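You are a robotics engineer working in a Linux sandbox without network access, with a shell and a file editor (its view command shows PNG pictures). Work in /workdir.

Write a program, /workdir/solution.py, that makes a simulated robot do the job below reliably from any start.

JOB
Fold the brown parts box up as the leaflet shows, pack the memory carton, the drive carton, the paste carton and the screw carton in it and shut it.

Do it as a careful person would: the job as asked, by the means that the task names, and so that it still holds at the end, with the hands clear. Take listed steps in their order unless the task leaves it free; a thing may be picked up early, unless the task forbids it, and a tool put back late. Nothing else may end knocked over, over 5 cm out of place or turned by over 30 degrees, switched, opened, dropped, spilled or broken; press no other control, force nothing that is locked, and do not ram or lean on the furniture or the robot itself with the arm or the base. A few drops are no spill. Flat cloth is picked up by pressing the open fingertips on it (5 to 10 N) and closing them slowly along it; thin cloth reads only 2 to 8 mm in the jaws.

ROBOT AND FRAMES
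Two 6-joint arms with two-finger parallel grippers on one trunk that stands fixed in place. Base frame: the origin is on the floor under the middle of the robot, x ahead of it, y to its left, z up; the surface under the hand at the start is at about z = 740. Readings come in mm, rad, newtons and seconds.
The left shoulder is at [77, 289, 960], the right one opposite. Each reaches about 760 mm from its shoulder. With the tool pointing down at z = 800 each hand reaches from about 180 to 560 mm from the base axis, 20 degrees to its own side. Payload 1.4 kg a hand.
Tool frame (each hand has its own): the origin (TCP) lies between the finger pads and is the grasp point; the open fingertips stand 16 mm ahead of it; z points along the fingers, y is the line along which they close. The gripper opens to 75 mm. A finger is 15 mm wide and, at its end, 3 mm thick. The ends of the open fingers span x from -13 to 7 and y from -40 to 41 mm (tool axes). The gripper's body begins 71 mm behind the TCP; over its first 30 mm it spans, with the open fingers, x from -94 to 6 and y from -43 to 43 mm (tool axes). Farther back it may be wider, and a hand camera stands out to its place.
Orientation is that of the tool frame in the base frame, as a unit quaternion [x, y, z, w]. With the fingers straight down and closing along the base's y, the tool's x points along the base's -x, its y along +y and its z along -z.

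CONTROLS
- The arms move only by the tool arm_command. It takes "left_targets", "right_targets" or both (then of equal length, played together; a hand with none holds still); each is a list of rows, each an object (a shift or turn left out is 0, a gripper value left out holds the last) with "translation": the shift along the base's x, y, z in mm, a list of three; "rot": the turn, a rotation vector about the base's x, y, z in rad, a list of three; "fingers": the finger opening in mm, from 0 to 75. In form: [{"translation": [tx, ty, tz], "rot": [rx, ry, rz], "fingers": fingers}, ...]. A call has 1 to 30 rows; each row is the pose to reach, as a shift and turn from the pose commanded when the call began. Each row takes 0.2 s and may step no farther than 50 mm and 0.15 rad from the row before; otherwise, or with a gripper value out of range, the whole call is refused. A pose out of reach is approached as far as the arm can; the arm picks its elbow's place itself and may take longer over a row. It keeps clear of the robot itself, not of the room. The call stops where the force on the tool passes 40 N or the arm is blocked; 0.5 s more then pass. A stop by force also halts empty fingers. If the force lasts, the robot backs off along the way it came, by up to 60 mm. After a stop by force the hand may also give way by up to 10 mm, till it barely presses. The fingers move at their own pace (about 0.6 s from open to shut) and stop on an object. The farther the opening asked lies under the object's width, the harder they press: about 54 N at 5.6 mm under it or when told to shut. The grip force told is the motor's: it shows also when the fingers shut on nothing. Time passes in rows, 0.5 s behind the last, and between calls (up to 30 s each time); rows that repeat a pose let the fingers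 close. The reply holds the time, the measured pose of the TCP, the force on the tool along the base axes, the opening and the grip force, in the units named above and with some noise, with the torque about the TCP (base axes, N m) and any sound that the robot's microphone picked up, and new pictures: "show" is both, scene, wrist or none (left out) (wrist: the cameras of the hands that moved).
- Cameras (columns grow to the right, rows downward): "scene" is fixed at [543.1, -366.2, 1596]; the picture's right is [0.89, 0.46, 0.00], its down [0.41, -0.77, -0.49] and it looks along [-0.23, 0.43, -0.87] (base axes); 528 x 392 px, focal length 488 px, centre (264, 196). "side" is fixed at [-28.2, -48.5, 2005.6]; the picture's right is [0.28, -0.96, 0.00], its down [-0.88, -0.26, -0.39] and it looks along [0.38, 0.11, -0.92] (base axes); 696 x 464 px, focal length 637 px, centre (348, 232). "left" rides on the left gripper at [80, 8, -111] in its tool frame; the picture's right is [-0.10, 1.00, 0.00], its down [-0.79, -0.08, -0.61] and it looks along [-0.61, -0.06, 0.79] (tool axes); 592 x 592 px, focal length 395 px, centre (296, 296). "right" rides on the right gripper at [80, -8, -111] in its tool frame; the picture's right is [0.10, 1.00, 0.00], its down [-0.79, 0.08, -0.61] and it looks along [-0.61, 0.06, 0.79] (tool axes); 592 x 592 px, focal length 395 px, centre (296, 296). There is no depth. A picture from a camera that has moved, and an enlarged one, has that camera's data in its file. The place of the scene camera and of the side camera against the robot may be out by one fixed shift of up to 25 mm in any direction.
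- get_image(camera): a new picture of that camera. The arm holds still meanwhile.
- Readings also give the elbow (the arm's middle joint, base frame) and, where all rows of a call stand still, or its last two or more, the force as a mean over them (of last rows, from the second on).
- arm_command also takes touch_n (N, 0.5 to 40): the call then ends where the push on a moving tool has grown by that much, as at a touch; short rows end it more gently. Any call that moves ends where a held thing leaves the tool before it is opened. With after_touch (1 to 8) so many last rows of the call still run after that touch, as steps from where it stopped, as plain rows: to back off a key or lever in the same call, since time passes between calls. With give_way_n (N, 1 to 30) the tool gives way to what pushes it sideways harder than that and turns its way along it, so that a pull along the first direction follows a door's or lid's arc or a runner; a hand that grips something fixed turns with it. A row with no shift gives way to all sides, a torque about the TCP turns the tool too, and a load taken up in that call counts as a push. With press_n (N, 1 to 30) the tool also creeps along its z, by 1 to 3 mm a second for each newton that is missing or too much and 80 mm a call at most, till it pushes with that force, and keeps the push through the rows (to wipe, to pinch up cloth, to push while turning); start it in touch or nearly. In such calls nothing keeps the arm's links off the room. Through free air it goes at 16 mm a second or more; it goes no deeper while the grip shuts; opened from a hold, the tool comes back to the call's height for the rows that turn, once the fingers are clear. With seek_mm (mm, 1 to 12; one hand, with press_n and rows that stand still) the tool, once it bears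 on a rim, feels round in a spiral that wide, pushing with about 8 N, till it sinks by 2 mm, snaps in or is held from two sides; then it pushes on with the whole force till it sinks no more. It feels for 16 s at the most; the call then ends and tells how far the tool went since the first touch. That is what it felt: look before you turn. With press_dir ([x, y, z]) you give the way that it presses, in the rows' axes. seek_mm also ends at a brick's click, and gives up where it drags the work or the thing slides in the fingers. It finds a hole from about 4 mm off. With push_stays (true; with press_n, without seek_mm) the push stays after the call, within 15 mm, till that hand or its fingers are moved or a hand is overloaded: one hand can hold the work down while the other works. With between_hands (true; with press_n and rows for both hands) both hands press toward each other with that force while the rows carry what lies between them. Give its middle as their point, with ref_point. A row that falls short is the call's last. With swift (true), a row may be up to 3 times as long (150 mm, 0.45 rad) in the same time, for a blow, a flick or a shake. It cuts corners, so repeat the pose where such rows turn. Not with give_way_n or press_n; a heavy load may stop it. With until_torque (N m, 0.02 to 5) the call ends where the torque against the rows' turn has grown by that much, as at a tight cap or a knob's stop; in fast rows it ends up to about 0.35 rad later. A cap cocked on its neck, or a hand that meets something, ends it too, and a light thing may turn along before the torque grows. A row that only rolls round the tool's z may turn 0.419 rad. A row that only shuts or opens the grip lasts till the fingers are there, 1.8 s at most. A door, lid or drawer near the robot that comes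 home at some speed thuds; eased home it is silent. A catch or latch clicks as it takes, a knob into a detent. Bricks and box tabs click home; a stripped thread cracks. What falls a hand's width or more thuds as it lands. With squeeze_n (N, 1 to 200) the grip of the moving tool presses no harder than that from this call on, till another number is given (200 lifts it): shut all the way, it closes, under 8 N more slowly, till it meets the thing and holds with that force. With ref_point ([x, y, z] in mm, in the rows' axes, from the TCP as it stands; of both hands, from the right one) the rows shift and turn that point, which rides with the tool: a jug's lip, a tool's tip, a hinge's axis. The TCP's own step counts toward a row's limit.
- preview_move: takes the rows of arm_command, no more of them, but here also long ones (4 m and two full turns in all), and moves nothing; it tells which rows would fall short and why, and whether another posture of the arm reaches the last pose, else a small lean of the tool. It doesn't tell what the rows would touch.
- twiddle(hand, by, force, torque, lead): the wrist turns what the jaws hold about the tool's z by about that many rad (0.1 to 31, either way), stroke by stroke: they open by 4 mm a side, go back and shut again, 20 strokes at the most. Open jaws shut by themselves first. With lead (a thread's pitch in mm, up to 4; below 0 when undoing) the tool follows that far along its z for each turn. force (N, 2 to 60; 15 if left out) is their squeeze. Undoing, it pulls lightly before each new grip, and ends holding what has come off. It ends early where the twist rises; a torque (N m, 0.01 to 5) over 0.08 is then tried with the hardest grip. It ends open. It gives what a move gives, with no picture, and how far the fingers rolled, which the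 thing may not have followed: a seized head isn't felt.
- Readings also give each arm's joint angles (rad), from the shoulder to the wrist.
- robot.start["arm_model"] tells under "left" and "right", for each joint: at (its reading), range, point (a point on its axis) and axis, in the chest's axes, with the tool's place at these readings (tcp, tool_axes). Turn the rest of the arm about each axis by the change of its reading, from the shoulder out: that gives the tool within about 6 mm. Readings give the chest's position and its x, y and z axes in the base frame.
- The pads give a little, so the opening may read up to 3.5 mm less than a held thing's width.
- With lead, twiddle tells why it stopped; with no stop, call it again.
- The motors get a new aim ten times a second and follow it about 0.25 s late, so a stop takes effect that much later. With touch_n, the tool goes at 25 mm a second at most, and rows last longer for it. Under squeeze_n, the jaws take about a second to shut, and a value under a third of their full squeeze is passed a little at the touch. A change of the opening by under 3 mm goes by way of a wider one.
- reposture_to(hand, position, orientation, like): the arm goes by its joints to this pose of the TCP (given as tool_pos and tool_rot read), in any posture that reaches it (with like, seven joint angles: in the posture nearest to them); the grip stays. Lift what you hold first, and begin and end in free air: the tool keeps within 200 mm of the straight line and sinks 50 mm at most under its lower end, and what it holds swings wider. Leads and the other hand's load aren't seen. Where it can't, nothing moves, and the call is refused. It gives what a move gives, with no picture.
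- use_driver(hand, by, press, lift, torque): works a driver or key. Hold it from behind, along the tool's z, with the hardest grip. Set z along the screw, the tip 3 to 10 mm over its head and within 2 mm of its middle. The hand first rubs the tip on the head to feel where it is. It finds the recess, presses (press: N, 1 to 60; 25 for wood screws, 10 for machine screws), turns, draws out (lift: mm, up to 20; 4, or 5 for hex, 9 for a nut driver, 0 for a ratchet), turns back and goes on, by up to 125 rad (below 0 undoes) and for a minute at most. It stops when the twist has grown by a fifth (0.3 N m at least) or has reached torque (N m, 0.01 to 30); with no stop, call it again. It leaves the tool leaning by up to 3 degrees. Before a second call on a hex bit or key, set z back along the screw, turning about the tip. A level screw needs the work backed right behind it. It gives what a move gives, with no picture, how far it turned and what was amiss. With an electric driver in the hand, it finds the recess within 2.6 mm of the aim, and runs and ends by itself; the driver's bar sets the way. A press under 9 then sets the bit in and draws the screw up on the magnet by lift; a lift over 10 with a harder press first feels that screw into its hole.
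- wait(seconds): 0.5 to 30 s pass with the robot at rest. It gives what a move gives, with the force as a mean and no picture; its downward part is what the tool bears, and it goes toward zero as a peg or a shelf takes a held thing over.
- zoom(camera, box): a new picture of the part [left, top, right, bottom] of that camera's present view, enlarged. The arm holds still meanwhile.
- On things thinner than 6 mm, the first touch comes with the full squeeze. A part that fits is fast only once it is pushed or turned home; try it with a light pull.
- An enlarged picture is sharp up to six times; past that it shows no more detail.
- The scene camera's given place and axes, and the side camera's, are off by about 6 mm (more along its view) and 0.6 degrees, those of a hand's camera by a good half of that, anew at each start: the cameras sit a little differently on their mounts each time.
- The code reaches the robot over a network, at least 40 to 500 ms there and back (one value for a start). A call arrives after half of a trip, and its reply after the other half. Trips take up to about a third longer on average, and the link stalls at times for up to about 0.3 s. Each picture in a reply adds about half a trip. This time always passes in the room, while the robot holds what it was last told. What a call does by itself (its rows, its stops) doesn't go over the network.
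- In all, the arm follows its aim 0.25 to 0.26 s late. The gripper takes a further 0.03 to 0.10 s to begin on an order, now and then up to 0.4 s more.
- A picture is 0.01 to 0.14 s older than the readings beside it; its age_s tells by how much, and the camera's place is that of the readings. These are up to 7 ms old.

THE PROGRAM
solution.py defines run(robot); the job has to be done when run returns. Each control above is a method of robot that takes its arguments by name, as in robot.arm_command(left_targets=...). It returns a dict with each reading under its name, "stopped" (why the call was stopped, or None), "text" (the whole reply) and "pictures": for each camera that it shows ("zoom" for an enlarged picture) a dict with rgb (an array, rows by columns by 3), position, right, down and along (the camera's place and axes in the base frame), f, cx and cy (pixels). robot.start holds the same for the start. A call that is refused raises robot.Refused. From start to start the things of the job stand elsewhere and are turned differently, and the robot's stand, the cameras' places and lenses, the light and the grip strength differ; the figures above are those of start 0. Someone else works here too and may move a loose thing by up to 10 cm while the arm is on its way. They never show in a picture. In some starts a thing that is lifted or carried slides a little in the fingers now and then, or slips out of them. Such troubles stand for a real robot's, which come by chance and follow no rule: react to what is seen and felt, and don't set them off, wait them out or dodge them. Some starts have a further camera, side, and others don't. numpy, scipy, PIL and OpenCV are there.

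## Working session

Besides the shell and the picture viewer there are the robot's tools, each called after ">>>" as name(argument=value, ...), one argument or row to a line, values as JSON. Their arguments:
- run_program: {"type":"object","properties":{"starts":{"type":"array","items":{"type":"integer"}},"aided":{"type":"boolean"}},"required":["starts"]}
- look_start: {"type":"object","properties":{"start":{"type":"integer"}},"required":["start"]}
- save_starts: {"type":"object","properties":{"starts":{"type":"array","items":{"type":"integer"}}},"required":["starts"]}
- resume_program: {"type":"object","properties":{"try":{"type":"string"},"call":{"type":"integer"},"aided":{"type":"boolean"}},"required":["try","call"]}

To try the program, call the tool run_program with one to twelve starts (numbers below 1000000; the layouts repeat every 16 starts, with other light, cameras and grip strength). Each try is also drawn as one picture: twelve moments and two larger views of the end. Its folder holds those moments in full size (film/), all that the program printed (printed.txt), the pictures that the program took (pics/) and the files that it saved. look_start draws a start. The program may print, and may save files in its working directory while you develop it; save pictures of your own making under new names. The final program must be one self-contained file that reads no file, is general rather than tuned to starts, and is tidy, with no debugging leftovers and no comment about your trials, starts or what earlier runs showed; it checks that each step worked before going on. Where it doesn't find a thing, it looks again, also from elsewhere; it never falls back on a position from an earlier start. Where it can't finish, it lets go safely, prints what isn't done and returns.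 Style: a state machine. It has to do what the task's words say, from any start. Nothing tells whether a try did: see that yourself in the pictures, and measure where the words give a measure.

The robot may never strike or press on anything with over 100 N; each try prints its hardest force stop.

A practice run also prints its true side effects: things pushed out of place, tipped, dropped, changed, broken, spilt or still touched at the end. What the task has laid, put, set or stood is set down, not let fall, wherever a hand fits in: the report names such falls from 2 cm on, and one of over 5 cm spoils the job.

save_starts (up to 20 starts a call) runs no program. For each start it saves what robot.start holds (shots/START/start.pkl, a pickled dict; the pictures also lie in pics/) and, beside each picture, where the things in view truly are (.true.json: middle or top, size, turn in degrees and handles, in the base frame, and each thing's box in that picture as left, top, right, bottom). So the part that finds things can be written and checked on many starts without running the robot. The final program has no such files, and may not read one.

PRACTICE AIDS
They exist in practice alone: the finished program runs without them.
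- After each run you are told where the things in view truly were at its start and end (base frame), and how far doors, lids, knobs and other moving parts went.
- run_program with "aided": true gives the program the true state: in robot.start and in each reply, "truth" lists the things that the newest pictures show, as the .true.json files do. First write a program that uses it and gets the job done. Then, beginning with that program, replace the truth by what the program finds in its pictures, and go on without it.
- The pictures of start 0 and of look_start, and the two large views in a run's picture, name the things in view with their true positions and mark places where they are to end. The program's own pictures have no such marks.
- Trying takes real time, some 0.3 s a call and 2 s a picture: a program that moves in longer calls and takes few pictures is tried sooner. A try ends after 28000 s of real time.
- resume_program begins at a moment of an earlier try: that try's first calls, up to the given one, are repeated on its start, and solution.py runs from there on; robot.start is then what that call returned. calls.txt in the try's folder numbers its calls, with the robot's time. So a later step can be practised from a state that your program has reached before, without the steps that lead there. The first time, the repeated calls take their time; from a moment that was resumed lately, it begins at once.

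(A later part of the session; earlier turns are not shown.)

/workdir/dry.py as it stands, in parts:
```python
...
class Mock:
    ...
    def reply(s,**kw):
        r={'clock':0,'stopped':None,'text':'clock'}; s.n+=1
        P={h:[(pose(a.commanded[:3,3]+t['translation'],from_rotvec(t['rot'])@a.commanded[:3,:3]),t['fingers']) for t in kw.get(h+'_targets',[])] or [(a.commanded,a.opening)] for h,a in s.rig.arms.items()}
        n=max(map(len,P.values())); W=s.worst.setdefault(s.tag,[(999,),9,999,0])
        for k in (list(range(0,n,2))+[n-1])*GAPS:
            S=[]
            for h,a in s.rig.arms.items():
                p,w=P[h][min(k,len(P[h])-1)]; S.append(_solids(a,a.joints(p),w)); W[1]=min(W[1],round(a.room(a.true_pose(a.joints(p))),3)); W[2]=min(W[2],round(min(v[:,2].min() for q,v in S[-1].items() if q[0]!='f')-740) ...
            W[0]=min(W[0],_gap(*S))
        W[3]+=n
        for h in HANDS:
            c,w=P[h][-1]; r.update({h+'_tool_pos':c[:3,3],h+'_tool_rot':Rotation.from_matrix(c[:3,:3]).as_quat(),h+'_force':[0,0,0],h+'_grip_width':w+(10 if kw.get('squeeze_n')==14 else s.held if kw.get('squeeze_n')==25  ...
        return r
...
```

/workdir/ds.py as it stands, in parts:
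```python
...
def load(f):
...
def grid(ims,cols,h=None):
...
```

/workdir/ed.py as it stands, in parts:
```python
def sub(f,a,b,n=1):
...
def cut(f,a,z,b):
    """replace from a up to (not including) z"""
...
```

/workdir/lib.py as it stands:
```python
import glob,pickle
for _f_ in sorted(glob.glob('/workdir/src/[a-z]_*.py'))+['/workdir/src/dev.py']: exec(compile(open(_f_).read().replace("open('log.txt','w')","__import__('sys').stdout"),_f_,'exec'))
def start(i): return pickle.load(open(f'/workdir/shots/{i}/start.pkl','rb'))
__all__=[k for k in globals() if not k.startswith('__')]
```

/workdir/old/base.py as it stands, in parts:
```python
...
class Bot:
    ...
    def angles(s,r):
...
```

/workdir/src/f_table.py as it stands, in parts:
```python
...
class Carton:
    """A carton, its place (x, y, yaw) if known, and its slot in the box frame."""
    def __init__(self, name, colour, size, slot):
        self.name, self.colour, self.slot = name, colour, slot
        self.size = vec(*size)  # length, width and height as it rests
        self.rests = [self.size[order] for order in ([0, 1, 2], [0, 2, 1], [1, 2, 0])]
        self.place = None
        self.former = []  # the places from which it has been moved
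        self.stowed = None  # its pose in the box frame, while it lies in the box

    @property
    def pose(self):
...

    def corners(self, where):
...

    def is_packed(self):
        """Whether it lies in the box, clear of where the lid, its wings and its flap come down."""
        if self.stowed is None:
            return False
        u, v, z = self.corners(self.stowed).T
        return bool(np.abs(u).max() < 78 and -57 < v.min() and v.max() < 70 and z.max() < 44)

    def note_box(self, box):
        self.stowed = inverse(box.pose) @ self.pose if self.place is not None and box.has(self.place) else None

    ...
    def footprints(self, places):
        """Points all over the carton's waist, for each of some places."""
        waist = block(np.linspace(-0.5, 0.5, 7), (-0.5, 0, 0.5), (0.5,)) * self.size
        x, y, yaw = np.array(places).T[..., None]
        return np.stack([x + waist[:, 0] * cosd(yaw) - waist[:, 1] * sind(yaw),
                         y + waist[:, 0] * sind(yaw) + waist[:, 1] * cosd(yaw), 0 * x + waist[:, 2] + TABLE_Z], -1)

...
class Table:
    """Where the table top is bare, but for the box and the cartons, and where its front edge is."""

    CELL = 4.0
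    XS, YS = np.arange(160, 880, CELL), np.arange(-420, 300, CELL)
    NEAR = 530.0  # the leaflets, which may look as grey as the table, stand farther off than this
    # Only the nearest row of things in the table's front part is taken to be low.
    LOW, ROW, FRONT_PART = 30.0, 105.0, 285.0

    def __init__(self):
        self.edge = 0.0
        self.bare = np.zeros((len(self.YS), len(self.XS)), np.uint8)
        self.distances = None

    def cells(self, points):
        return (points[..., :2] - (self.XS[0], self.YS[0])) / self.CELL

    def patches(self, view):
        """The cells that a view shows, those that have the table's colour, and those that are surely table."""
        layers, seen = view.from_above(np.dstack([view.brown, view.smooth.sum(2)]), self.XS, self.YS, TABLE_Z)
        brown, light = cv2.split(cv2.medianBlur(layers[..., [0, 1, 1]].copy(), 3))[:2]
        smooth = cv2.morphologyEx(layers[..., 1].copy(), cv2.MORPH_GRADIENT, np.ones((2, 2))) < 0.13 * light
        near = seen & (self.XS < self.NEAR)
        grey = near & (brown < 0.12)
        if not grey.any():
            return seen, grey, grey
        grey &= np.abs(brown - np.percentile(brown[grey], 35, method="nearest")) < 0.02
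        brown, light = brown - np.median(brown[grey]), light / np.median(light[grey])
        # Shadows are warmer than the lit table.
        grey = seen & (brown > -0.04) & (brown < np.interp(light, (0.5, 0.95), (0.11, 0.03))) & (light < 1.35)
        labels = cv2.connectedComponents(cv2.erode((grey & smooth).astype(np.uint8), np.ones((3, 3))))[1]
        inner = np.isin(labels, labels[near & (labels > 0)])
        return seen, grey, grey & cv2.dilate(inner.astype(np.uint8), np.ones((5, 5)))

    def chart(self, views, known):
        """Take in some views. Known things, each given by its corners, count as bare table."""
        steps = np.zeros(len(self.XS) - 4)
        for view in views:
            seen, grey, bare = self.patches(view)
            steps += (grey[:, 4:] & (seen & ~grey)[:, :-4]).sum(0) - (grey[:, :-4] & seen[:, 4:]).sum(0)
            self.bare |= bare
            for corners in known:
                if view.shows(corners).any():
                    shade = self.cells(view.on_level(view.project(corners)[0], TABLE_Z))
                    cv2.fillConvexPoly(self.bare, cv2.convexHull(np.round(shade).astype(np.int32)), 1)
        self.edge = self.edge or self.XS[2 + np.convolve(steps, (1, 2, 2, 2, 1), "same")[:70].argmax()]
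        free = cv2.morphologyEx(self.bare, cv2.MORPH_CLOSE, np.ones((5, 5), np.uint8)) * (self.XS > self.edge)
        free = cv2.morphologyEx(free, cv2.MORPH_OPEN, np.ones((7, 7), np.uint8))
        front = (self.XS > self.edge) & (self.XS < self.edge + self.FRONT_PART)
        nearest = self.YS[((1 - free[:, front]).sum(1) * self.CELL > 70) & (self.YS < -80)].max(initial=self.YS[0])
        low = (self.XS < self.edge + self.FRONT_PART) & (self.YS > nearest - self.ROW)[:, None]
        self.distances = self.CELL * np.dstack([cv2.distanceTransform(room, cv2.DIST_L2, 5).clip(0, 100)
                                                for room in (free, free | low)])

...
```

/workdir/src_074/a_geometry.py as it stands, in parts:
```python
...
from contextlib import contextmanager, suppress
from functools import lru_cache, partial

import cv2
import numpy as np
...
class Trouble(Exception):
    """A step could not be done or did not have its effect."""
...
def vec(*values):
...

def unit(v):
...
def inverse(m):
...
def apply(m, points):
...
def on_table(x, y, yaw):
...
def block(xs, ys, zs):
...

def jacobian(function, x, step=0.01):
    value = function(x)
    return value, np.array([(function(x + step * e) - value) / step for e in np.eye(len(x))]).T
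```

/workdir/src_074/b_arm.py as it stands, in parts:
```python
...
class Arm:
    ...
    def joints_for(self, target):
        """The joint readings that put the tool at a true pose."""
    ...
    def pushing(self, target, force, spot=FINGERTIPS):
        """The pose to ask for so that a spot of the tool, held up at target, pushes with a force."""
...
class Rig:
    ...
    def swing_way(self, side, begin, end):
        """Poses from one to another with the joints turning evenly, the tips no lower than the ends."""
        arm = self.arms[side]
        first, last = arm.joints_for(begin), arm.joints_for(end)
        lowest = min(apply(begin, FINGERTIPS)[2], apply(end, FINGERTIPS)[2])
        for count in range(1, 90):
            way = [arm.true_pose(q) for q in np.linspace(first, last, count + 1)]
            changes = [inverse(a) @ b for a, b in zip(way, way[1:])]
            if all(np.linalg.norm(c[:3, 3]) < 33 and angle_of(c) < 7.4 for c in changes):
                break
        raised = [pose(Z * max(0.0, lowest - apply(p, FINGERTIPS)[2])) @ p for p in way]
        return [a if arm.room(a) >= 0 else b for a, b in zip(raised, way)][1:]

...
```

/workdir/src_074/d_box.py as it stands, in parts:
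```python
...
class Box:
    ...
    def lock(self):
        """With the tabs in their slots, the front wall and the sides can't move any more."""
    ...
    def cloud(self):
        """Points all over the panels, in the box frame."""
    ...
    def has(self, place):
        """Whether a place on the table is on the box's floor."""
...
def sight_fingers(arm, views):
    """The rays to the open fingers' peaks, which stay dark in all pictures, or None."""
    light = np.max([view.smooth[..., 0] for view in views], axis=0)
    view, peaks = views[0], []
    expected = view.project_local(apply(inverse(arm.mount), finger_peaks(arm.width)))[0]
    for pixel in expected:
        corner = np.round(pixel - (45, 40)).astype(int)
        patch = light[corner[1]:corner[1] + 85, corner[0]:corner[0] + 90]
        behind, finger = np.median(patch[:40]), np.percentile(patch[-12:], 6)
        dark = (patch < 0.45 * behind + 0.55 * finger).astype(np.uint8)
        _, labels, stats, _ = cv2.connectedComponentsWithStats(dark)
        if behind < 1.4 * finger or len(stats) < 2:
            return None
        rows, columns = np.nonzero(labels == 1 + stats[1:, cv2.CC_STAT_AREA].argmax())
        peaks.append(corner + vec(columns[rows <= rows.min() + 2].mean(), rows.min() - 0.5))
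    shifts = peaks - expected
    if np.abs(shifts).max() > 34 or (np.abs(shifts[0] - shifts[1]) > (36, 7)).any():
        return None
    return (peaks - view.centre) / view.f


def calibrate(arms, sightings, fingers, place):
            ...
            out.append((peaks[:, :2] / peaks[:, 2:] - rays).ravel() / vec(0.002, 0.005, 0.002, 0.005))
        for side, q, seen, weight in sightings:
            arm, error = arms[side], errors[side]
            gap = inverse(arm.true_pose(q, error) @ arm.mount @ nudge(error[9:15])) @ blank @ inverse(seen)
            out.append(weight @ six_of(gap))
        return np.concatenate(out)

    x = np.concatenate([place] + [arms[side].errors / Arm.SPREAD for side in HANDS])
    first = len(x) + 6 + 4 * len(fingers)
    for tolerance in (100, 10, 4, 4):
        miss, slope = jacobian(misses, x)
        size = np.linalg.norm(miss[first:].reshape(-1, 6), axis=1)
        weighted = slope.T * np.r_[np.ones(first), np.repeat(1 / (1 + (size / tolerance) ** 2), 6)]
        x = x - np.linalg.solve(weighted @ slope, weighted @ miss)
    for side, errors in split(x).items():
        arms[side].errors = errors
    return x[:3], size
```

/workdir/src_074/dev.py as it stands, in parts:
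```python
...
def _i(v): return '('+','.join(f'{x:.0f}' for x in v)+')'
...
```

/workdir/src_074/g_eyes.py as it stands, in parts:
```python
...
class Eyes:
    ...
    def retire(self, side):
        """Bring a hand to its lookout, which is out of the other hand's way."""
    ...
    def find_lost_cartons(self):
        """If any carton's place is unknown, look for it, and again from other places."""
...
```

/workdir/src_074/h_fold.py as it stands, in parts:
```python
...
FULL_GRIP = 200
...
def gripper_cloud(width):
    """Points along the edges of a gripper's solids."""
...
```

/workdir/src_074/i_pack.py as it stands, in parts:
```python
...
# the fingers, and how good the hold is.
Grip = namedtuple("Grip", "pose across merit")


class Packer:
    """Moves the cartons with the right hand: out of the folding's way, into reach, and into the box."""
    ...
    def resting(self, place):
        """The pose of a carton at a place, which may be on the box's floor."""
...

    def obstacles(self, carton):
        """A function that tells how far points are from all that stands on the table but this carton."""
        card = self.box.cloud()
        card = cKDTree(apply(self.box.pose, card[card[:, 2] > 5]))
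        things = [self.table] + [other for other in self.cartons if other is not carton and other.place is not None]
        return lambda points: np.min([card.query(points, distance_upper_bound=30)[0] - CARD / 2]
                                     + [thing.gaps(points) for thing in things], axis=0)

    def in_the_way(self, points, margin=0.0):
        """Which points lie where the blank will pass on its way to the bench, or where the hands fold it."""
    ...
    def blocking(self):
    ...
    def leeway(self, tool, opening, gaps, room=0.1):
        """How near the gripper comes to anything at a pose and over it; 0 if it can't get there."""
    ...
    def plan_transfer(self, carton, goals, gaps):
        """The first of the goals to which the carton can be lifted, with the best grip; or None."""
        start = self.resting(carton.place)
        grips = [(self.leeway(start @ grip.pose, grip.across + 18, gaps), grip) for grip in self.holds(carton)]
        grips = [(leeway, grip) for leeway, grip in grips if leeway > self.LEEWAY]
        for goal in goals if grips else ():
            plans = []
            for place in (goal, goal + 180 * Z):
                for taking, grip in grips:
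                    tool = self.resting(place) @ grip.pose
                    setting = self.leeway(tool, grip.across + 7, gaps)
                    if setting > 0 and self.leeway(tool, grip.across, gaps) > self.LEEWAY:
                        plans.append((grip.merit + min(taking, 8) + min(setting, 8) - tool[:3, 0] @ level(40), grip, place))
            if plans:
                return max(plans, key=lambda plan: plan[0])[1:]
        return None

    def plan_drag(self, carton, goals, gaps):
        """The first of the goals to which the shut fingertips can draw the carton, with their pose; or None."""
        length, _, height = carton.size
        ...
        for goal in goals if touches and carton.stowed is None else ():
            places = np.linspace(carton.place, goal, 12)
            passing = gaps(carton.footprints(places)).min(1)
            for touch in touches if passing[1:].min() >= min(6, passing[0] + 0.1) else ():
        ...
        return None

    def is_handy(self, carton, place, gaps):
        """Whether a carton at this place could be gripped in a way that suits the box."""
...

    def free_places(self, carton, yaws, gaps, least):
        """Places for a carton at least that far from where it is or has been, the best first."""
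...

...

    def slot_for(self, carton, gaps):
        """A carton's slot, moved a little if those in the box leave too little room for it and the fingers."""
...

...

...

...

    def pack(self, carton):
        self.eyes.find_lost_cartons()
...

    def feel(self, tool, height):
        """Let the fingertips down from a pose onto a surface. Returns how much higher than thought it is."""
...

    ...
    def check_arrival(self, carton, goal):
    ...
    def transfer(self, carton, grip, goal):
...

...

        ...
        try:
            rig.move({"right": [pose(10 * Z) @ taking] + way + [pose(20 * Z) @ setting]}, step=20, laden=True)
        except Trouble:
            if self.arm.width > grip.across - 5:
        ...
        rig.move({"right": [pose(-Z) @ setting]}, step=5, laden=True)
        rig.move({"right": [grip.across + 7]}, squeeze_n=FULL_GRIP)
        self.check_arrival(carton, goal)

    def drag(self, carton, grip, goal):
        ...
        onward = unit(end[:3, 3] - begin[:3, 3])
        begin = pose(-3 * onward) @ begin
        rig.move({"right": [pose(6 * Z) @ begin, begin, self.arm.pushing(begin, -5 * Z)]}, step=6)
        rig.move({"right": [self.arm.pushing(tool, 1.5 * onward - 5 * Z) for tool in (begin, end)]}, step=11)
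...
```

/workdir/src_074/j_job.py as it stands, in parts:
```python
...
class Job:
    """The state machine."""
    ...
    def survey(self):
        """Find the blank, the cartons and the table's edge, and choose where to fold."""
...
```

View /workdir/pics/m.png

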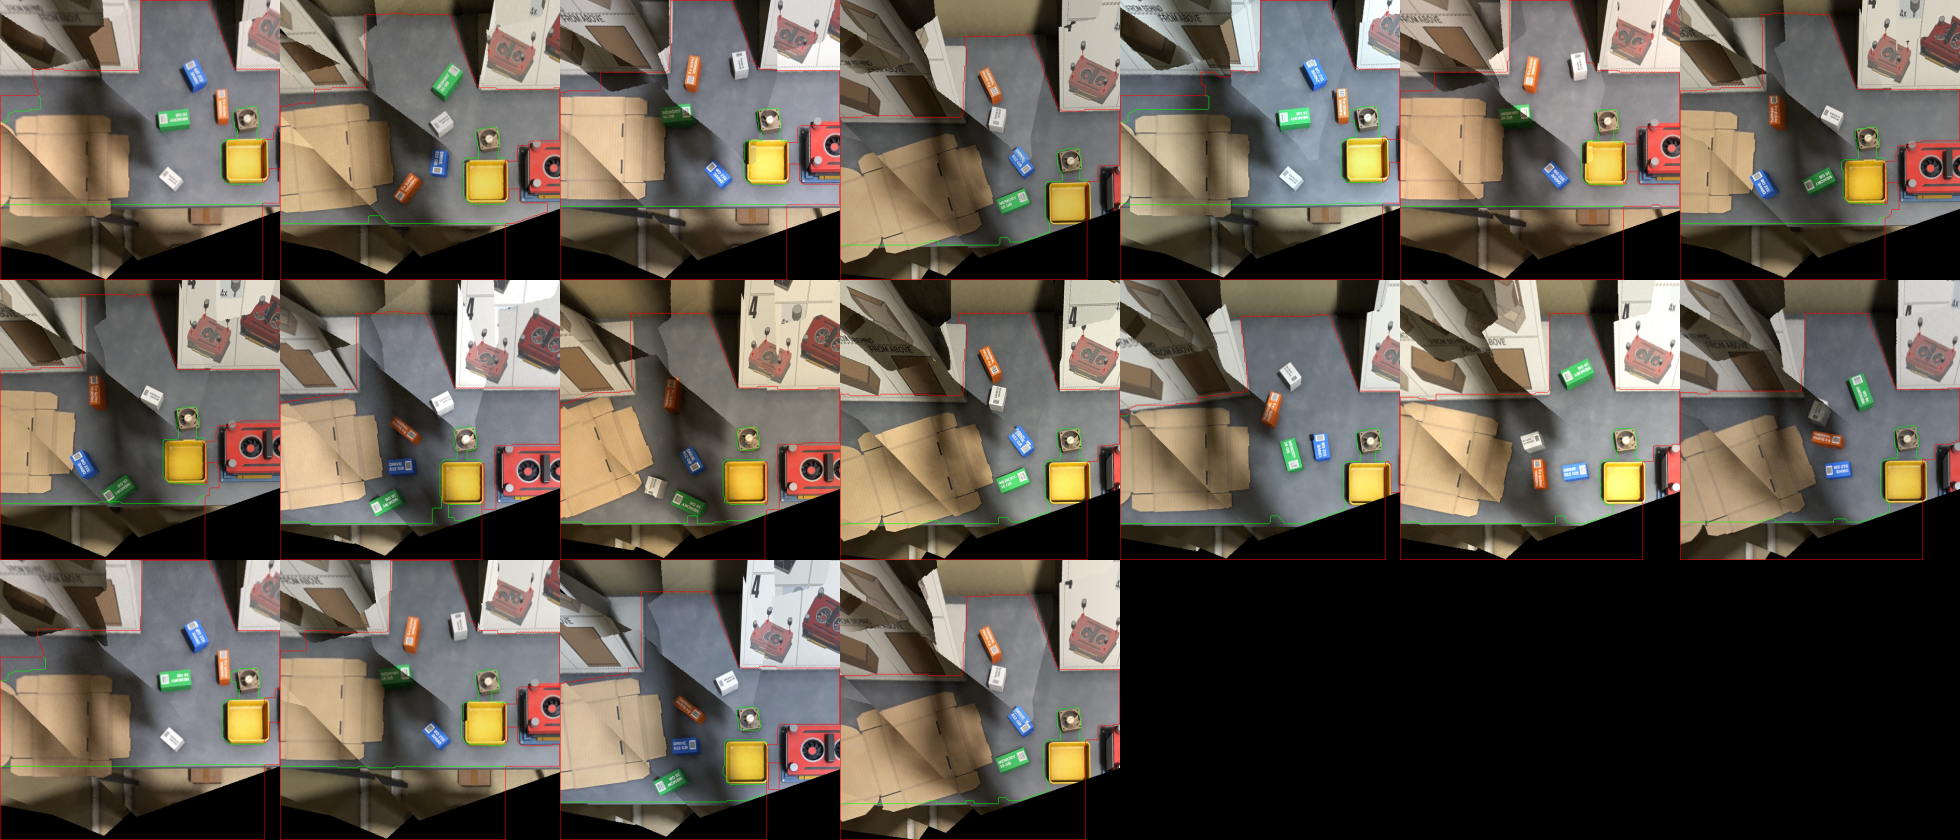

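```bash
cd /workdir && python3 - <<'E'
from ed import *
sub('f_',"""    NEAR = 530.0  # the leaflets, which may look as grey as the table, stand farther off than this
    # Only the nearest row of things in the table's front part is taken to be low.
""","""    # The leaflets stand behind the table's front part. In it, only the nearest row of things is taken to be low.
""")
sub('f_',"near = seen & (self.XS < self.NEAR)","near = seen & (self.XS < max(self.edge, 240) + self.FRONT_PART)")
sub('f_','''np.percentile(brown[grey], 35, method="nearest")''','np.sort(brown[grey])[grey.sum() // 3]')
cut('f_',"    def chart(self, views, known):","            for corners in known:",'''    def find_edge(self, views):
        steps = sum((grey[:, 4:] & (seen & ~grey)[:, :-4]).sum(0) - (grey[:, :-4] & seen[:, 4:]).sum(0)
                    for seen, grey, _ in map(self.patches, views))
        return self.XS[2 + np.convolve(steps, (1, 2, 2, 2, 1), "same")[:70].argmax()]

    def chart(self, views, known):
        """Map the table from some views. Known things, each given by its corners, count as bare table."""
        self.edge = self.edge or self.find_edge(views)
        bare = np.max([self.patches(view)[2] for view in views], axis=0)
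        for view in views:
''')
sub('f_',"cv2.fillConvexPoly(self.bare,","cv2.fillConvexPoly(bare,")
cut('f_',"        self.edge = self.edge or self.XS[2","        free = cv2.morphologyEx(free, cv2.MORPH_OPEN",'''        self.measure(bare)

    def measure(self, bare):
        free = cv2.morphologyEx(bare, cv2.MORPH_CLOSE, np.ones((5, 5), np.uint8)) * (self.XS > self.edge)
''')
sub('f_',"""        self.bare = np.zeros((len(self.YS), len(self.XS)), np.uint8)
""","")
sub('f_',"""self.CELL * np.dstack([cv2.distanceTransform(room, cv2.DIST_L2, 5).clip(0, 100)
""","""self.CELL * np.dstack([(cv2.distanceTransform(room, cv2.DIST_L2, 5) - 0.75).clip(0, 100)
""")
sub('f_',"block(np.linspace(-0.5, 0.5, 7), (-0.5, 0, 0.5), (0.5,))","block(np.linspace(-0.5, 0.5, 9), np.linspace(-0.5, 0.5, 4), (0.5,))")
E
OMP_NUM_THREADS=1 python3 ttab.py '07[234]' 7 200 | cut -c1-20 | tr '\n' ';'
```

```text
072_start35/ 348.0 y;072_start37/ 300.0 y;072_start38/ 344.0 y;072_start46/ 244.0 y;073_start51/ 348.0 y;073_start54/ 344.0 y;073_start55/ 300.0 y;073_start55/ 300.0 y;073_start57/ 248.0 y;073_start58/ 248.0 y;073_start62/ 248.0 y;074_start64/ 248.0 y;074_start65/ 248.0 y;074_start66/ 252.0 y;074_start67/ 344.0 y;074_start70/ 340.0 y;074_start73/ 252.0 y;074_start78/ 248.0 y;
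```

View /workdir/pics/m.png

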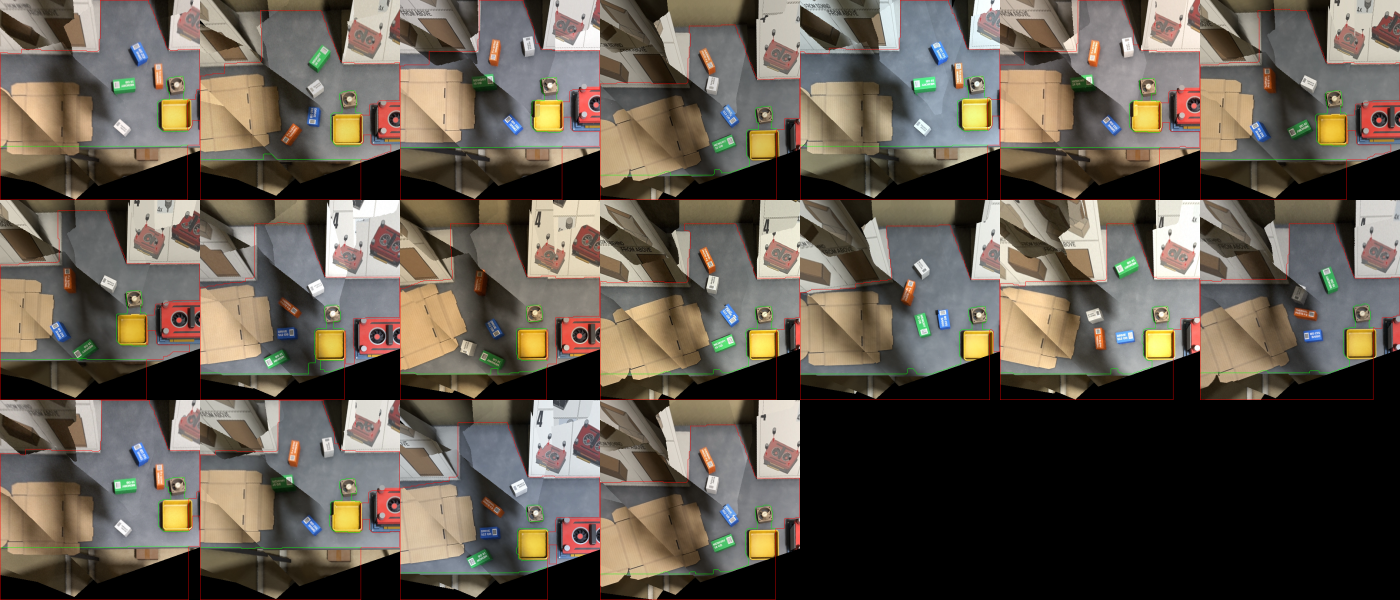

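```bash
cd /workdir && python3 - <<'E'
from ed import *
sub('a_',"from functools import lru_cache, partial\n","from functools import lru_cache, partial\nfrom itertools import combinations\n")
sub('a_','''def jacobian(''','''def first(candidates):
    return next(filter(None, candidates), None)


def jacobian(''')
sub('d_',"first = len(x) + 6","skip = len(x) + 6")
sub('d_',"miss[first:]","miss[skip:]")
sub('d_',"np.ones(first)","np.ones(skip)")
sub('b_',"first, last = arm.joints_for(begin), arm.joints_for(end)","ends = arm.joints_for(begin), arm.joints_for(end)")
sub('b_',"np.linspace(first, last, count + 1)","np.linspace(*ends, count + 1)")
sub('i_','''Grip = namedtuple("Grip", "pose across merit")
''','''Grip = namedtuple("Grip", "pose across merit")
# A move of a carton to a goal. With nothing between the fingers, it is dragged.
Move = namedtuple("Move", "carton grip goal")
''')
sub('i_','''    def obstacles(self, carton):
        """A function that tells how far points are from all that stands on the table but this carton."""''','''    def obstacles(self, *absent):
        """A function that tells how far points are from all that stands on the table but these cartons."""''')
sub('i_',"if other is not carton and other.place is not None]","if other not in absent and other.place is not None]")
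sub('i_','''        """The first of the goals to which the carton can be lifted, with the best grip; or None."""''','''        """The move that lifts a carton to the first of some goals that it can, with the best grip; or None."""''')
sub('i_',"return max(plans, key=lambda plan: plan[0])[1:]","return Move(carton, *max(plans, key=lambda plan: plan[0])[1:])")
sub('i_','''"""The first of the goals to which the shut fingertips can draw the carton, with their pose; or None."""''','''"""The move that draws a carton under the shut fingertips to the first of some goals that it can; or None."""''')
cut('i_',"            places = np.linspace(carton.place, goal, 12)\n","        return None\n\n    def is_handy",'''            length = np.linalg.norm(goal - carton.place)
            ways = np.linspace(0, length, int(length / 6) + 2)
            passing = gaps(carton.footprints(carton.place + ways[:, None] * unit(goal - carton.place))).min(1)
            for touch in touches if (passing >= np.minimum(6, passing[0] - 0.5 + ways / 8)).all() else ():
                grip = Grip(inverse(carton.pose) @ touch, 0, 0)
                if all(self.leeway(on_table(*place) @ grip.pose, 0, gaps) > self.LEEWAY
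                       for place in np.linspace(goal, carton.place, 6)[:-1]):
                    return Move(carton, grip, goal)
''')
cut('i_',"    def free_places(","    def slot_for(",'''    def free_places(self, carton, gaps, lifted):
        """Places for a carton other than where it is or has been, the best first."""
        places = block(np.arange(self.table.edge + 35, 680, 12), np.arange(-290, 0, 10),
                       (0, 30, 60, 90) if lifted else carton.place[2:])
        ways = [np.linalg.norm((places - former)[:, :2], axis=1) for former in [carton.place] + carton.former]
        prints = carton.footprints(places)
        room = gaps(prints).min(1)
        free = (np.min(ways, 0) > 18) & (room > 7) & (self.box.locked or ~self.in_the_way(prints, 10).any(1))
        far = np.linalg.norm(places[:, :2] - self.arm.base[:2], axis=1).clip(430)
        crosswise = np.abs(unit(places - carton.place) @ carton.pose[:3, 1])
        tipping = (crosswise * carton.size[2] > 0.75 * carton.size[1] - 4) & (not lifted)
        return places[free][np.argsort((0.05 * ways[0] + 0.2 * far + 30 * tipping - np.minimum(room, 20))[free])]

    def plan_shift(self, carton, handy, absent=(), spared=None):
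        """The best move of a carton to a free place, or to a handy one, that leaves room for another move."""
        gaps = self.obstacles(carton, *absent)

        def goals(lifted):
            places = self.free_places(carton, gaps, lifted)
            if spared and len(places):
                places = places[~self.hinders(carton, places, spared)]
            yield from (place for place in places if not handy or self.is_handy(carton, place, gaps))

        return self.plan_transfer(carton, goals(True), gaps) or self.plan_drag(carton, goals(False), gaps)

    @staticmethod
    def hinders(carton, places, move):
        """At which of some places a carton would be near the room that another one's move takes."""
        stops = np.linspace(move.carton.place, move.goal, 2 if move.grip.across else 16)
        hand = apply(move.grip.pose, gripper_cloud(move.grip.across + 18))
        taken = np.concatenate([*move.carton.footprints(stops), *(apply(on_table(*stop), hand) for stop in stops)])
        return np.isfinite(cKDTree(taken).query(carton.footprints(places), distance_upper_bound=21)[0]).any(1)

    def make_way(self, carton, plan):
        """Make the move that is planned for a carton, or else move one of the others out of its way.

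        The plan is a function of the cartons that are to be taken as absent.
        """
        others = sorted((other for other in self.cartons if other is not carton and other.stowed is None),
                        key=lambda other: np.linalg.norm(other.place[:2] - carton.place[:2]))
        wishes = ((plan(absent), absent) for count in (1, 2, 3) for absent in combinations(others, count))
        move = (plan(())
                or first(self.plan_shift(other, handy, spared=wish) for wish, absent in wishes if wish
                         for handy in (True, False) for other in absent if self.hinders(other, [other.place], wish)[0])
                or first(self.plan_shift(some, False) for some in sorted([carton] + others, key=lambda c: len(c.former))))
        if not move:
            raise Trouble(f"there is no way to get at the {carton.name}")
        self.make(move)

    def make(self, move):
        move.carton.former.append(move.carton.place)
        (self.transfer if move.grip.across else self.drag)(*move)

    def clear(self):
        self.eyes.find_lost_cartons()
        for carton in sorted(self.blocking(), key=lambda carton: carton.place[1])[:1]:
            self.make_way(carton, lambda absent: self.plan_shift(carton, True, absent) or self.plan_shift(carton, False, absent))

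''')
cut('i_',"    def pack(self, carton):","    def feel(",'''    def plan_stowing(self, carton, absent=()):
        gaps = self.obstacles(carton, *absent)
        return self.plan_transfer(carton, [self.slot_for(carton, gaps)], gaps)

    def pack(self, carton):
        """One move toward having a carton in its slot. One that fell into the box is set down anew if it can be."""
        self.eyes.find_lost_cartons()
        if not carton.is_inside():
            self.make_way(carton, lambda absent: self.plan_stowing(carton, absent) or self.plan_shift(carton, True, absent))
        elif carton.dropped:
            carton.dropped = False
            for move in filter(None, [self.plan_stowing(carton)]):
                self.make(move)

''')
sub('f_',"    def is_packed(self):","    def is_inside(self):")
sub('f_',"    def note_box(self, box):",'''    def is_packed(self):
        return self.is_inside() and not self.dropped

    def note_box(self, box):''')
sub('f_',"""while it lies in the box
""","""while it lies in the box
        self.dropped = False  # it was lifted, and has not been set down since
""")
sub('i_',"""        try:
            rig.move({"right": [pose(10 * Z) @ taking]""","""        carton.dropped = True
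        try:
            rig.move({"right": [pose(10 * Z) @ taking]""")
sub('i_',"""        rig.move({"right": [grip.across + 7]}, squeeze_n=FULL_GRIP)
""","""        carton.dropped = self.arm.width < grip.across - 5
        rig.move({"right": [grip.across + 7]}, squeeze_n=FULL_GRIP)
""")
cut('i_',"        begin = pose(-3 * onward) @ begin\n","        self.check_arrival(carton, goal)",'''        across = on_table(*goal)[:3, 1]
        # Pressed behind its middle, a narrow carton doesn't tip over.
        behind = pose(-across * (onward @ across) * (carton.size[1] / 4 - 3))
        begin, end = behind @ pose(-3 * onward) @ begin, behind @ end
        rig.move({"right": [pose(6 * Z) @ begin, begin, self.arm.pushing(pose(-2 * Z) @ begin, -5 * Z)]}, step=6)
        rig.move({"right": [self.arm.pushing(pose(-3 * Z) @ tool, 1.8 * onward - 5 * Z) for tool in (begin, end)]}, step=11)
''')
E
cat > dryp.py <<'E'
"""dry run of clearing and packing with a synthetic table: seed 0 = true layouts, other seeds = random cartons"""
from dry import *
from lib import _i,_f
L=pickle.load(open('layouts.pkl','rb')); EDGE={5:300,7:300,15:300,3:350,6:350,11:350}
TRAY={5:-230,7:-180,8:-230,9:-180,10:-180,11:-280}
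def one(i,seed=0,pic=False):
    rng=np.random.default_rng(seed*100+i); ims=[]
    m=Mock(); m.worst={}; m.start=start(4); j=Job(m); m.rig=j.rig; T=L[i]; b=T['brown parts box']; j.box.place=vec(*b['centre'][:2],b['yaw']); tb=j.table; tb.edge=e=EDGE.get(i,250)
    for h,a in j.rig.arms.items(): a.errors=ERR[i][h] if i in ERR and not seed else list(ERR.values())[(i+seed)%len(ERR)][h]
    x,y=np.meshgrid(tb.XS,tb.YS); ty=T['yellow tray']['centre'][1] if 'yellow tray' in T else TRAY[i]
    bare=(x<e+500)&~((abs(x-e-105)<52)&(y<ty+50))&~((abs(x-e-215)<28)&(abs(y-ty+5)<28))&~((x>max(e+305,j.box.place[0]+150))&(y>j.box.place[1]-165))&~((x>e+345)&(y<ty+20))&(y>-340); tb.measure(bare.astype(np.uint8))
    flat=apply(j.box.pose,j.box.cloud()); KD=cKDTree(flat[:,:2]); P=j.packer
    def free(c,p,gap):
        F=c.footprints([p])[0]
        return P.obstacles(c)(F).min()>gap and (j.box.locked and not j.box.has(p) or not j.box.locked and KD.query(F[:,:2])[0].min()>4) and np.hypot(*p[:2])<720 and -270<p[1]<80
    for c in j.cartons:
        p=vec(*T[c.name]['centre'][:2],T[c.name]['yaw'])
        while seed:
            p=rng.uniform((e+50,-270,-180),(e+400,80,180))
            if free(c,p,17): break
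        c.place=p
    def draw():
        im=cv2.resize(np.dstack([(tb.distances[...,0]>0)*np.uint8(120)]*3),None,fx=2,fy=2)
        for C,col in [(apply(j.box.pose,q),(60,130,170)) for q in j.box.corners().values()]+[(c.corners(c.pose),k) for c,k in zip(j.cartons,((0,255,0),(255,90,0),(0,100,255),(255,255,255))) if c.place is not None]: cv2.fillConvexPoly(im,cv2.convexHull((2*tb.cells(C)).astype(np.int32)),col)
        ims.append(np.ascontiguousarray(im.transpose(1,0,2)[::-1,::-1][40:330,70:]))
    j.eyes.find_blank=lambda:0; j.eyes.calibrate=lambda n:0; j.rig.hand_view=lambda s:type("V",(),dict(pose=np.eye(4)))(); j.eyes.survey=lambda *p:0; j.packer.feel=lambda t,h:(Packer.feel(j.packer,t,h),-3)[1]; j.survey(); o=[]; t0=time.time()
    def find(c,v,centre,*r): c.place=np.array(centre); return True
    Carton.find=find
    for k in ('transfer','drag'):
        def f(c,g,goal,k=k):
            t=P.resting(goal)@g.pose; draw()
            o.append(f"{k[0]}.{c.name[:3]}{_i(goal) if not j.box.has(goal) else ''}"); m.held=g.across; getattr(Packer,k)(P,c,g,goal)
        setattr(P,k,f)
    try:
        j.eyes.retire('right'); j.eyes.retire('left')
        for n in range(12):
            if P.blocking(): P.clear(); j.eyes.retire('right')
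        assert not P.blocking(),'blocked'
        o.append('|'); j.box.bench[1]=50; j.box.place=j.box.bench+(0,-3,0); j.box.angles.update({k:90 for k in j.box.angles}|{'back wall':46,'lid':17,'lid flap':58}); j.box.lock()
        for c in j.cartons: c.former=[]
        for c in j.cartons:
            for n in range(9):
                if not c.is_packed(): P.pack(c); j.eyes.retire('right')
            assert c.is_packed(),'stuck'
    except Exception as x: o.append(f'!!! {x} {[q.lineno for q in traceback.extract_tb(x.__traceback__) if "src" in q.filename]}')
    if pic: draw(); return ims
    return i,int(j.box.bench[0]),f'{time.time()-t0:.0f}s',*o
if __name__=='__main__':
    A=eval(sys.argv[1])
    if isinstance(A[0],tuple):
        from ds import grid
        grid(sum([one(i,s,True)[-8:] for s,i in A],[]),8,200)
    else:
        N=[]
        for s in A:
            for i in range(16):
                r=one(i,s); N.append(len(r)-4)
                if s==0 or '!!!' in r[-1] or len(r)>15: print(s,*r,flush=True)
        print(np.bincount(N))
E
export OMP_NUM_THREADS=1; (time python3 dryp.py "[0,1]" > /tmp/a.txt) 2>&1 | grep real & python3 dryp.py "[2,3]" > /tmp/b.txt; wait; cat /tmp/a.txt /tmp/b.txt
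```

```text
real	1m51.541s
0 0 395 3s | t.mem t.mem t.mem t.mem t.mem t.mem t.mem t.mem t.mem !!! stuck []
0 1 395 4s t.scr(441,-110,30) | d.mem(477,-190,116) t.mem t.mem t.mem t.mem t.mem t.mem t.mem t.mem !!! stuck []
0 2 395 3s | t.mem t.mem t.mem t.mem t.mem t.mem t.mem t.mem t.mem !!! stuck []
0 3 436 3s | t.mem t.mem t.mem t.mem t.mem t.mem t.mem t.mem t.mem !!! stuck []
0 4 395 4s t.mem(309,-80,180) | t.mem t.mem t.mem t.mem t.mem t.mem t.mem t.mem t.mem !!! stuck []
0 5 424 4s t.pas(371,-70,0) | d.mem(551,-50,-38) t.mem t.mem t.mem t.mem t.mem t.mem t.mem t.mem !!! stuck []
0 6 426 3s d.mem(505,-120,-85) | t.mem t.mem t.mem t.mem t.mem t.mem t.mem t.mem t.mem !!! stuck []
0 7 436 3s t.mem(407,-80,0) d.pas(491,-80,2) t.dri(515,-260,270) | t.mem t.mem t.mem t.mem t.mem t.mem t.mem t.mem t.mem !!! stuck []
0 8 395 3s t.mem(309,-100,270) t.scr(441,-100,270) | t.mem t.mem t.mem t.mem t.mem t.mem t.mem t.mem t.mem !!! stuck []
0 9 395 4s t.pas(429,-90,180) t.dri(333,-80,180) t.mem(525,-260,270) | t.mem t.mem t.mem t.mem t.mem t.mem t.mem t.mem t.mem !!! stuck []
0 10 395 4s t.dri(417,-80,180) t.mem(309,-80,0) t.pas(489,-100,90) t.scr(465,-260,90) | t.mem t.mem t.mem t.mem t.mem t.mem t.mem t.mem t.mem !!! stuck []
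0 11 436 3s | t.mem t.mem t.mem t.mem t.mem t.mem t.mem t.mem t.mem !!! stuck []
0 12 395 4s t.scr(465,-150,60) t.mem(489,-80,180) | t.mem t.mem t.mem t.mem t.mem t.mem t.mem t.mem t.mem !!! stuck []
0 13 395 4s t.dri(429,-80,0) | t.mem t.mem t.mem t.mem t.mem t.mem t.mem t.mem t.mem !!! stuck []
0 14 395 3s | t.mem t.mem t.mem t.mem t.mem t.mem t.mem t.mem t.mem !!! stuck []
0 15 436 3s t.pas(443,-110,240) | t.mem t.mem t.mem t.mem t.mem t.mem t.mem t.mem t.mem !!! stuck []
1 0 395 3s | t.mem t.mem t.mem t.mem t.mem t.mem t.mem t.mem t.mem !!! stuck []
1 1 395 4s | t.dri(405,-170,270) d.mem(477,-190,103) t.mem t.mem t.mem t.mem t.mem t.mem t.mem !!! stuck []
1 2 395 3s | d.mem(465,-160,178) t.mem t.mem t.mem t.mem t.mem t.mem t.mem t.mem !!! stuck []
1 3 426 3s | t.mem t.mem t.mem t.mem t.mem t.mem t.mem t.mem t.mem !!! stuck []
1 4 395 3s | t.mem t.mem t.mem t.mem t.mem t.mem t.mem t.mem t.mem !!! stuck []
1 5 426 3s t.pas(431,-90,0) | t.mem t.mem t.mem t.mem t.mem t.mem t.mem t.mem t.mem !!! stuck []
1 6 436 3s t.mem(421,-80,180) | t.mem t.mem t.mem t.mem t.mem t.mem t.mem t.mem t.mem !!! stuck []
1 7 436 3s t.pas(383,-70,180) t.dri(479,-90,180) | t.mem t.mem t.mem t.mem t.mem t.mem t.mem t.mem t.mem !!! stuck []
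1 8 395 3s t.pas(417,-70,0) | t.mem t.mem t.mem t.mem t.mem t.mem t.mem t.mem t.mem !!! stuck []
1 9 395 3s t.mem(417,-80,180) t.pas(321,-70,0) | t.mem t.mem t.mem t.mem t.mem t.mem t.mem t.mem t.mem !!! stuck []
1 10 395 3s t.dri(321,-80,180) | d.mem(537,-30,77) t.mem t.mem t.mem t.mem t.mem t.mem t.mem t.mem !!! stuck []
1 11 426 3s | t.mem t.mem t.mem t.mem t.mem t.mem t.mem t.mem t.mem !!! stuck []
1 12 395 3s t.scr(393,-80,90) t.dri(309,-80,180) | t.mem t.mem t.mem t.mem t.mem t.mem t.mem t.mem t.mem !!! stuck []
1 13 395 3s | t.mem t.mem t.mem t.mem t.mem t.mem t.mem t.mem t.mem !!! stuck []
1 14 395 3s | t.mem t.mem t.mem t.mem t.mem t.mem t.mem t.mem t.mem !!! stuck []
1 15 436 3s | t.mem t.mem t.mem t.mem t.mem t.mem t.mem t.mem t.mem !!! stuck []
[ 0  0  0  0  0  0  0  0  0  0 14 10  5  2  1]
2 0 395 4s t.mem(345,-80,0) t.scr(429,-80,270) | t.mem t.mem t.mem t.mem t.mem t.mem t.mem t.mem t.mem !!! stuck []
2 1 395 4s t.dri(429,-90,90) | t.mem t.mem t.mem t.mem t.mem t.mem t.mem t.mem t.mem !!! stuck []
2 2 395 4s | t.mem t.mem t.mem t.mem t.mem t.mem t.mem t.mem t.mem !!! stuck []
2 3 424 4s | t.mem t.mem t.mem t.mem t.mem t.mem t.mem t.mem t.mem !!! stuck []
2 4 395 4s t.pas(381,-100,270) | t.mem t.mem t.mem t.mem t.mem t.mem t.mem t.mem t.mem !!! stuck []
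2 5 436 0s | d.mem(539,-80,-91) !!! the right hand can't reach [ 686. -117.  777.] [183, 150, 154, 263, 154, 143]
2 6 436 3s d.dri(505,-130,148) | d.mem(589,-160,179) t.mem t.mem t.mem t.mem t.mem t.mem t.mem t.mem !!! stuck []
2 7 436 3s t.mem(431,-80,0) | t.mem t.mem t.mem t.mem t.mem t.mem t.mem t.mem t.mem !!! stuck []
2 8 395 4s t.dri(357,-80,0) t.pas(429,-100,270) | d.mem(513,-150,-105) t.mem t.mem t.mem t.mem t.mem t.mem t.mem t.mem !!! stuck []
2 9 395 4s t.mem(417,-80,0) t.pas(309,-70,0) | t.mem t.mem t.mem t.mem t.mem t.mem t.mem t.mem t.mem !!! stuck []
2 10 395 4s t.pas(321,-70,0) t.scr(405,-80,0) | t.mem t.mem t.mem t.mem t.mem t.mem t.mem t.mem t.mem !!! stuck []
2 11 424 3s | t.mem t.mem t.mem t.mem t.mem t.mem t.mem t.mem t.mem !!! stuck []
2 12 395 3s | t.mem t.mem t.mem t.mem t.mem t.mem t.mem t.mem t.mem !!! stuck []
2 13 395 3s t.mem(369,-100,240) | t.mem t.mem t.mem t.mem t.mem t.mem t.mem t.mem t.mem !!! stuck []
2 14 395 3s | t.mem t.mem t.mem t.mem t.mem t.mem t.mem t.mem t.mem !!! stuck []
2 15 436 4s t.dri(407,-110,0) t.scr(395,-170,180) | t.mem t.mem t.mem t.mem t.mem t.mem t.mem t.mem t.mem !!! stuck []
3 0 395 3s | t.mem t.mem t.mem t.mem t.mem t.mem t.mem t.mem t.mem !!! stuck []
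3 1 395 4s t.pas(345,-100,30) | t.mem t.mem t.mem t.mem t.mem t.mem t.mem t.mem t.mem !!! stuck []
3 2 395 4s d.dri(441,-100,87) | t.mem t.mem t.mem t.mem t.mem t.mem t.mem t.mem t.mem !!! stuck []
3 3 426 3s | t.mem t.mem t.mem t.mem t.mem t.mem t.mem t.mem t.mem !!! stuck []
3 4 395 3s | t.mem t.mem t.mem t.mem t.mem t.mem t.mem t.mem t.mem !!! stuck []
3 5 436 3s t.pas(407,-70,0) | d.mem(515,-90,-20) t.mem t.mem t.mem t.mem t.mem t.mem t.mem t.mem !!! stuck []
3 6 436 3s t.mem(433,-90,0) | t.mem t.mem t.mem t.mem t.mem t.mem t.mem t.mem t.mem !!! stuck []
3 7 436 3s t.dri(371,-80,0) | t.mem t.mem t.mem t.mem t.mem t.mem t.mem t.mem t.mem !!! stuck []
3 8 395 3s t.dri(429,-80,0) | t.mem t.mem t.mem t.mem t.mem t.mem t.mem t.mem t.mem !!! stuck []
3 9 395 4s t.dri(453,-100,180) t.scr(333,-80,90) t.pas(525,-260,270) | t.mem t.mem t.mem t.mem t.mem t.mem t.mem t.mem t.mem !!! stuck []
3 10 395 4s t.dri(453,-100,90) t.pas(309,-70,0) | t.mem(537,-140,90) t.mem t.mem t.mem t.mem t.mem t.mem t.mem t.mem !!! stuck []
3 11 426 3s t.mem(433,-90,0) | t.mem t.mem t.mem t.mem t.mem t.mem t.mem t.mem t.mem !!! stuck []
3 12 395 3s t.scr(429,-80,270) | t.mem t.mem t.mem t.mem t.mem t.mem t.mem t.mem t.mem !!! stuck []
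3 13 395 4s t.dri(429,-80,0) t.pas(333,-70,180) d.scr(525,-20,-96) | t.mem t.mem t.mem t.mem t.mem t.mem t.mem t.mem t.mem !!! stuck []
3 14 395 3s | t.mem t.mem t.mem t.mem t.mem t.mem t.mem t.mem t.mem !!! stuck []
3 15 436 3s t.mem(383,-80,0) | t.mem t.mem t.mem t.mem t.mem t.mem t.mem t.mem t.mem !!! stuck []
[ 0  0  1  0  0  0  0  0  0  0  9 14  6  2]
```

```bash
cd /workdir && python3 - <<'E'
from ed import *
sub('./dry.py',"s.held if kw.get('squeeze_n')==25 else 0)","s.held if s.sq==25 else 0)")
sub('./dry.py',"s.n+=1\n","s.n+=1; s.sq=kw.get('squeeze_n',getattr(s,'sq',0))\n")
sub('./dryp.py',"""[q.lineno for q in""","""[(q.name,q.lineno) for q in""")
sub('./dryp.py',"""if s==0 or '!!!' in r[-1] or len(r)>15: print(s,*r,flush=True)""","""if s==0 or '!!!' in r[-1] or len(r)>15: print(s,*[re.sub(r'\\([-0-9,]*\\)','',str(x)) for x in r],flush=True)""")
E
export OMP_NUM_THREADS=1; python3 dryp.py "[0,1,4,5]" > /tmp/a.txt & python3 dryp.py "[2,3,6,7]" > /tmp/b.txt; wait; cat /tmp/a.txt /tmp/b.txt | head -50
```

```text
0 0 395 1s | t.mem t.dri t.pas t.scr
0 1 395 2s t.scr | d.mem t.mem t.dri t.pas t.scr
0 2 395 2s | t.mem t.dri t.pas t.scr t.scr
0 3 436 2s | t.mem t.dri d.pas t.pas t.scr
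0 4 395 2s t.mem | t.mem d.dri t.dri t.pas t.scr
0 5 424 2s t.pas | d.mem t.mem t.dri t.pas t.scr
0 6 426 3s d.mem | t.mem t.dri d.pas t.pas d.scr t.scr
0 7 436 2s t.mem d.pas t.dri | t.mem t.dri t.pas t.scr
0 8 395 2s t.mem t.scr | t.mem t.dri t.pas t.scr
0 9 395 3s t.pas t.dri t.mem | t.mem t.dri t.pas d.scr t.scr
0 10 395 2s t.dri t.mem t.pas t.scr | t.mem t.dri t.pas t.scr
0 11 436 2s | t.mem d.dri t.dri t.pas d.scr t.scr
0 12 395 2s t.scr t.mem | t.mem t.dri t.pas t.scr
0 13 395 1s t.dri | t.mem t.dri t.pas t.scr
0 14 395 4s | t.mem t.dri d.pas t.pas t.scr t.scr
0 15 436 2s t.pas | t.mem t.dri t.pas d.scr t.scr
1 11 426 1s | t.mem d.dri !!! the right hand can't reach [ 683. -202.  778.] [('pack', 183), ('make_way', 150), ('make', 154), ('drag', 263), ('move', 154), ('rows', 143)]
[ 0  0  0  1  8 19 17  9  8  2]
2 5 436 0s | d.mem !!! the right hand can't reach [ 686. -117.  777.] [('pack', 183), ('make_way', 150), ('make', 154), ('drag', 263), ('move', 154), ('rows', 143)]
2 10 395 30s t.pas t.scr | t.mem d.dri t.scr t.pas d.dri t.scr t.pas d.dri t.scr t.pas !!! stuck []
3 7 436 2s t.dri | t.mem t.dri d.pas t.pas !!! there is no way to get at the screw carton [('pack', 183), ('make_way', 149)]
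6 7 424 29s t.pas t.scr | t.mem d.dri t.pas t.scr d.dri t.pas t.scr d.dri t.pas t.scr !!! stuck []
6 9 395 2s t.mem t.pas | t.mem d.dri !!! the right hand can't reach [626. -26. 778.] [('pack', 183), ('make_way', 150), ('make', 154), ('drag', 263), ('move', 154), ('rows', 143)]
[ 0  0  1  0  7 17 20 11  6  0  0  0  0  2]
```

```bash
cd /workdir && export OMP_NUM_THREADS=1; sed -i 's/one(i,s,True)\[-8:\]/one(i,s,True)[-4:]/' dryp.py; python3 dryp.py "[(2,10),(3,7),(6,7),(0,14)]"; sed -n 250,268p src/i_pack.py
```

```text
        rig.move({"right": [grip.across + 7]}, squeeze_n=FULL_GRIP)
        self.check_arrival(carton, goal)

    def drag(self, carton, grip, goal):
        """Draw a carton over the table under the shut fingertips."""
        rig, end = self.rig, on_table(*goal) @ grip.pose
        begin = self.close_in(carton, grip, 0)
        end[2, 3] = begin[2, 3]
        onward = unit(end[:3, 3] - begin[:3, 3])
        across = on_table(*goal)[:3, 1]
        # Pressed behind its middle, a narrow carton doesn't tip over.
        behind = pose(-across * (onward @ across) * (carton.size[1] / 4 - 3))
        begin, end = behind @ pose(-3 * onward) @ begin, behind @ end
        rig.move({"right": [pose(6 * Z) @ begin, begin, self.arm.pushing(pose(-2 * Z) @ begin, -5 * Z)]}, step=6)
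        rig.move({"right": [self.arm.pushing(pose(-3 * Z) @ tool, 1.8 * onward - 5 * Z) for tool in (begin, end)]}, step=11)
        self.check_arrival(carton, goal)
```

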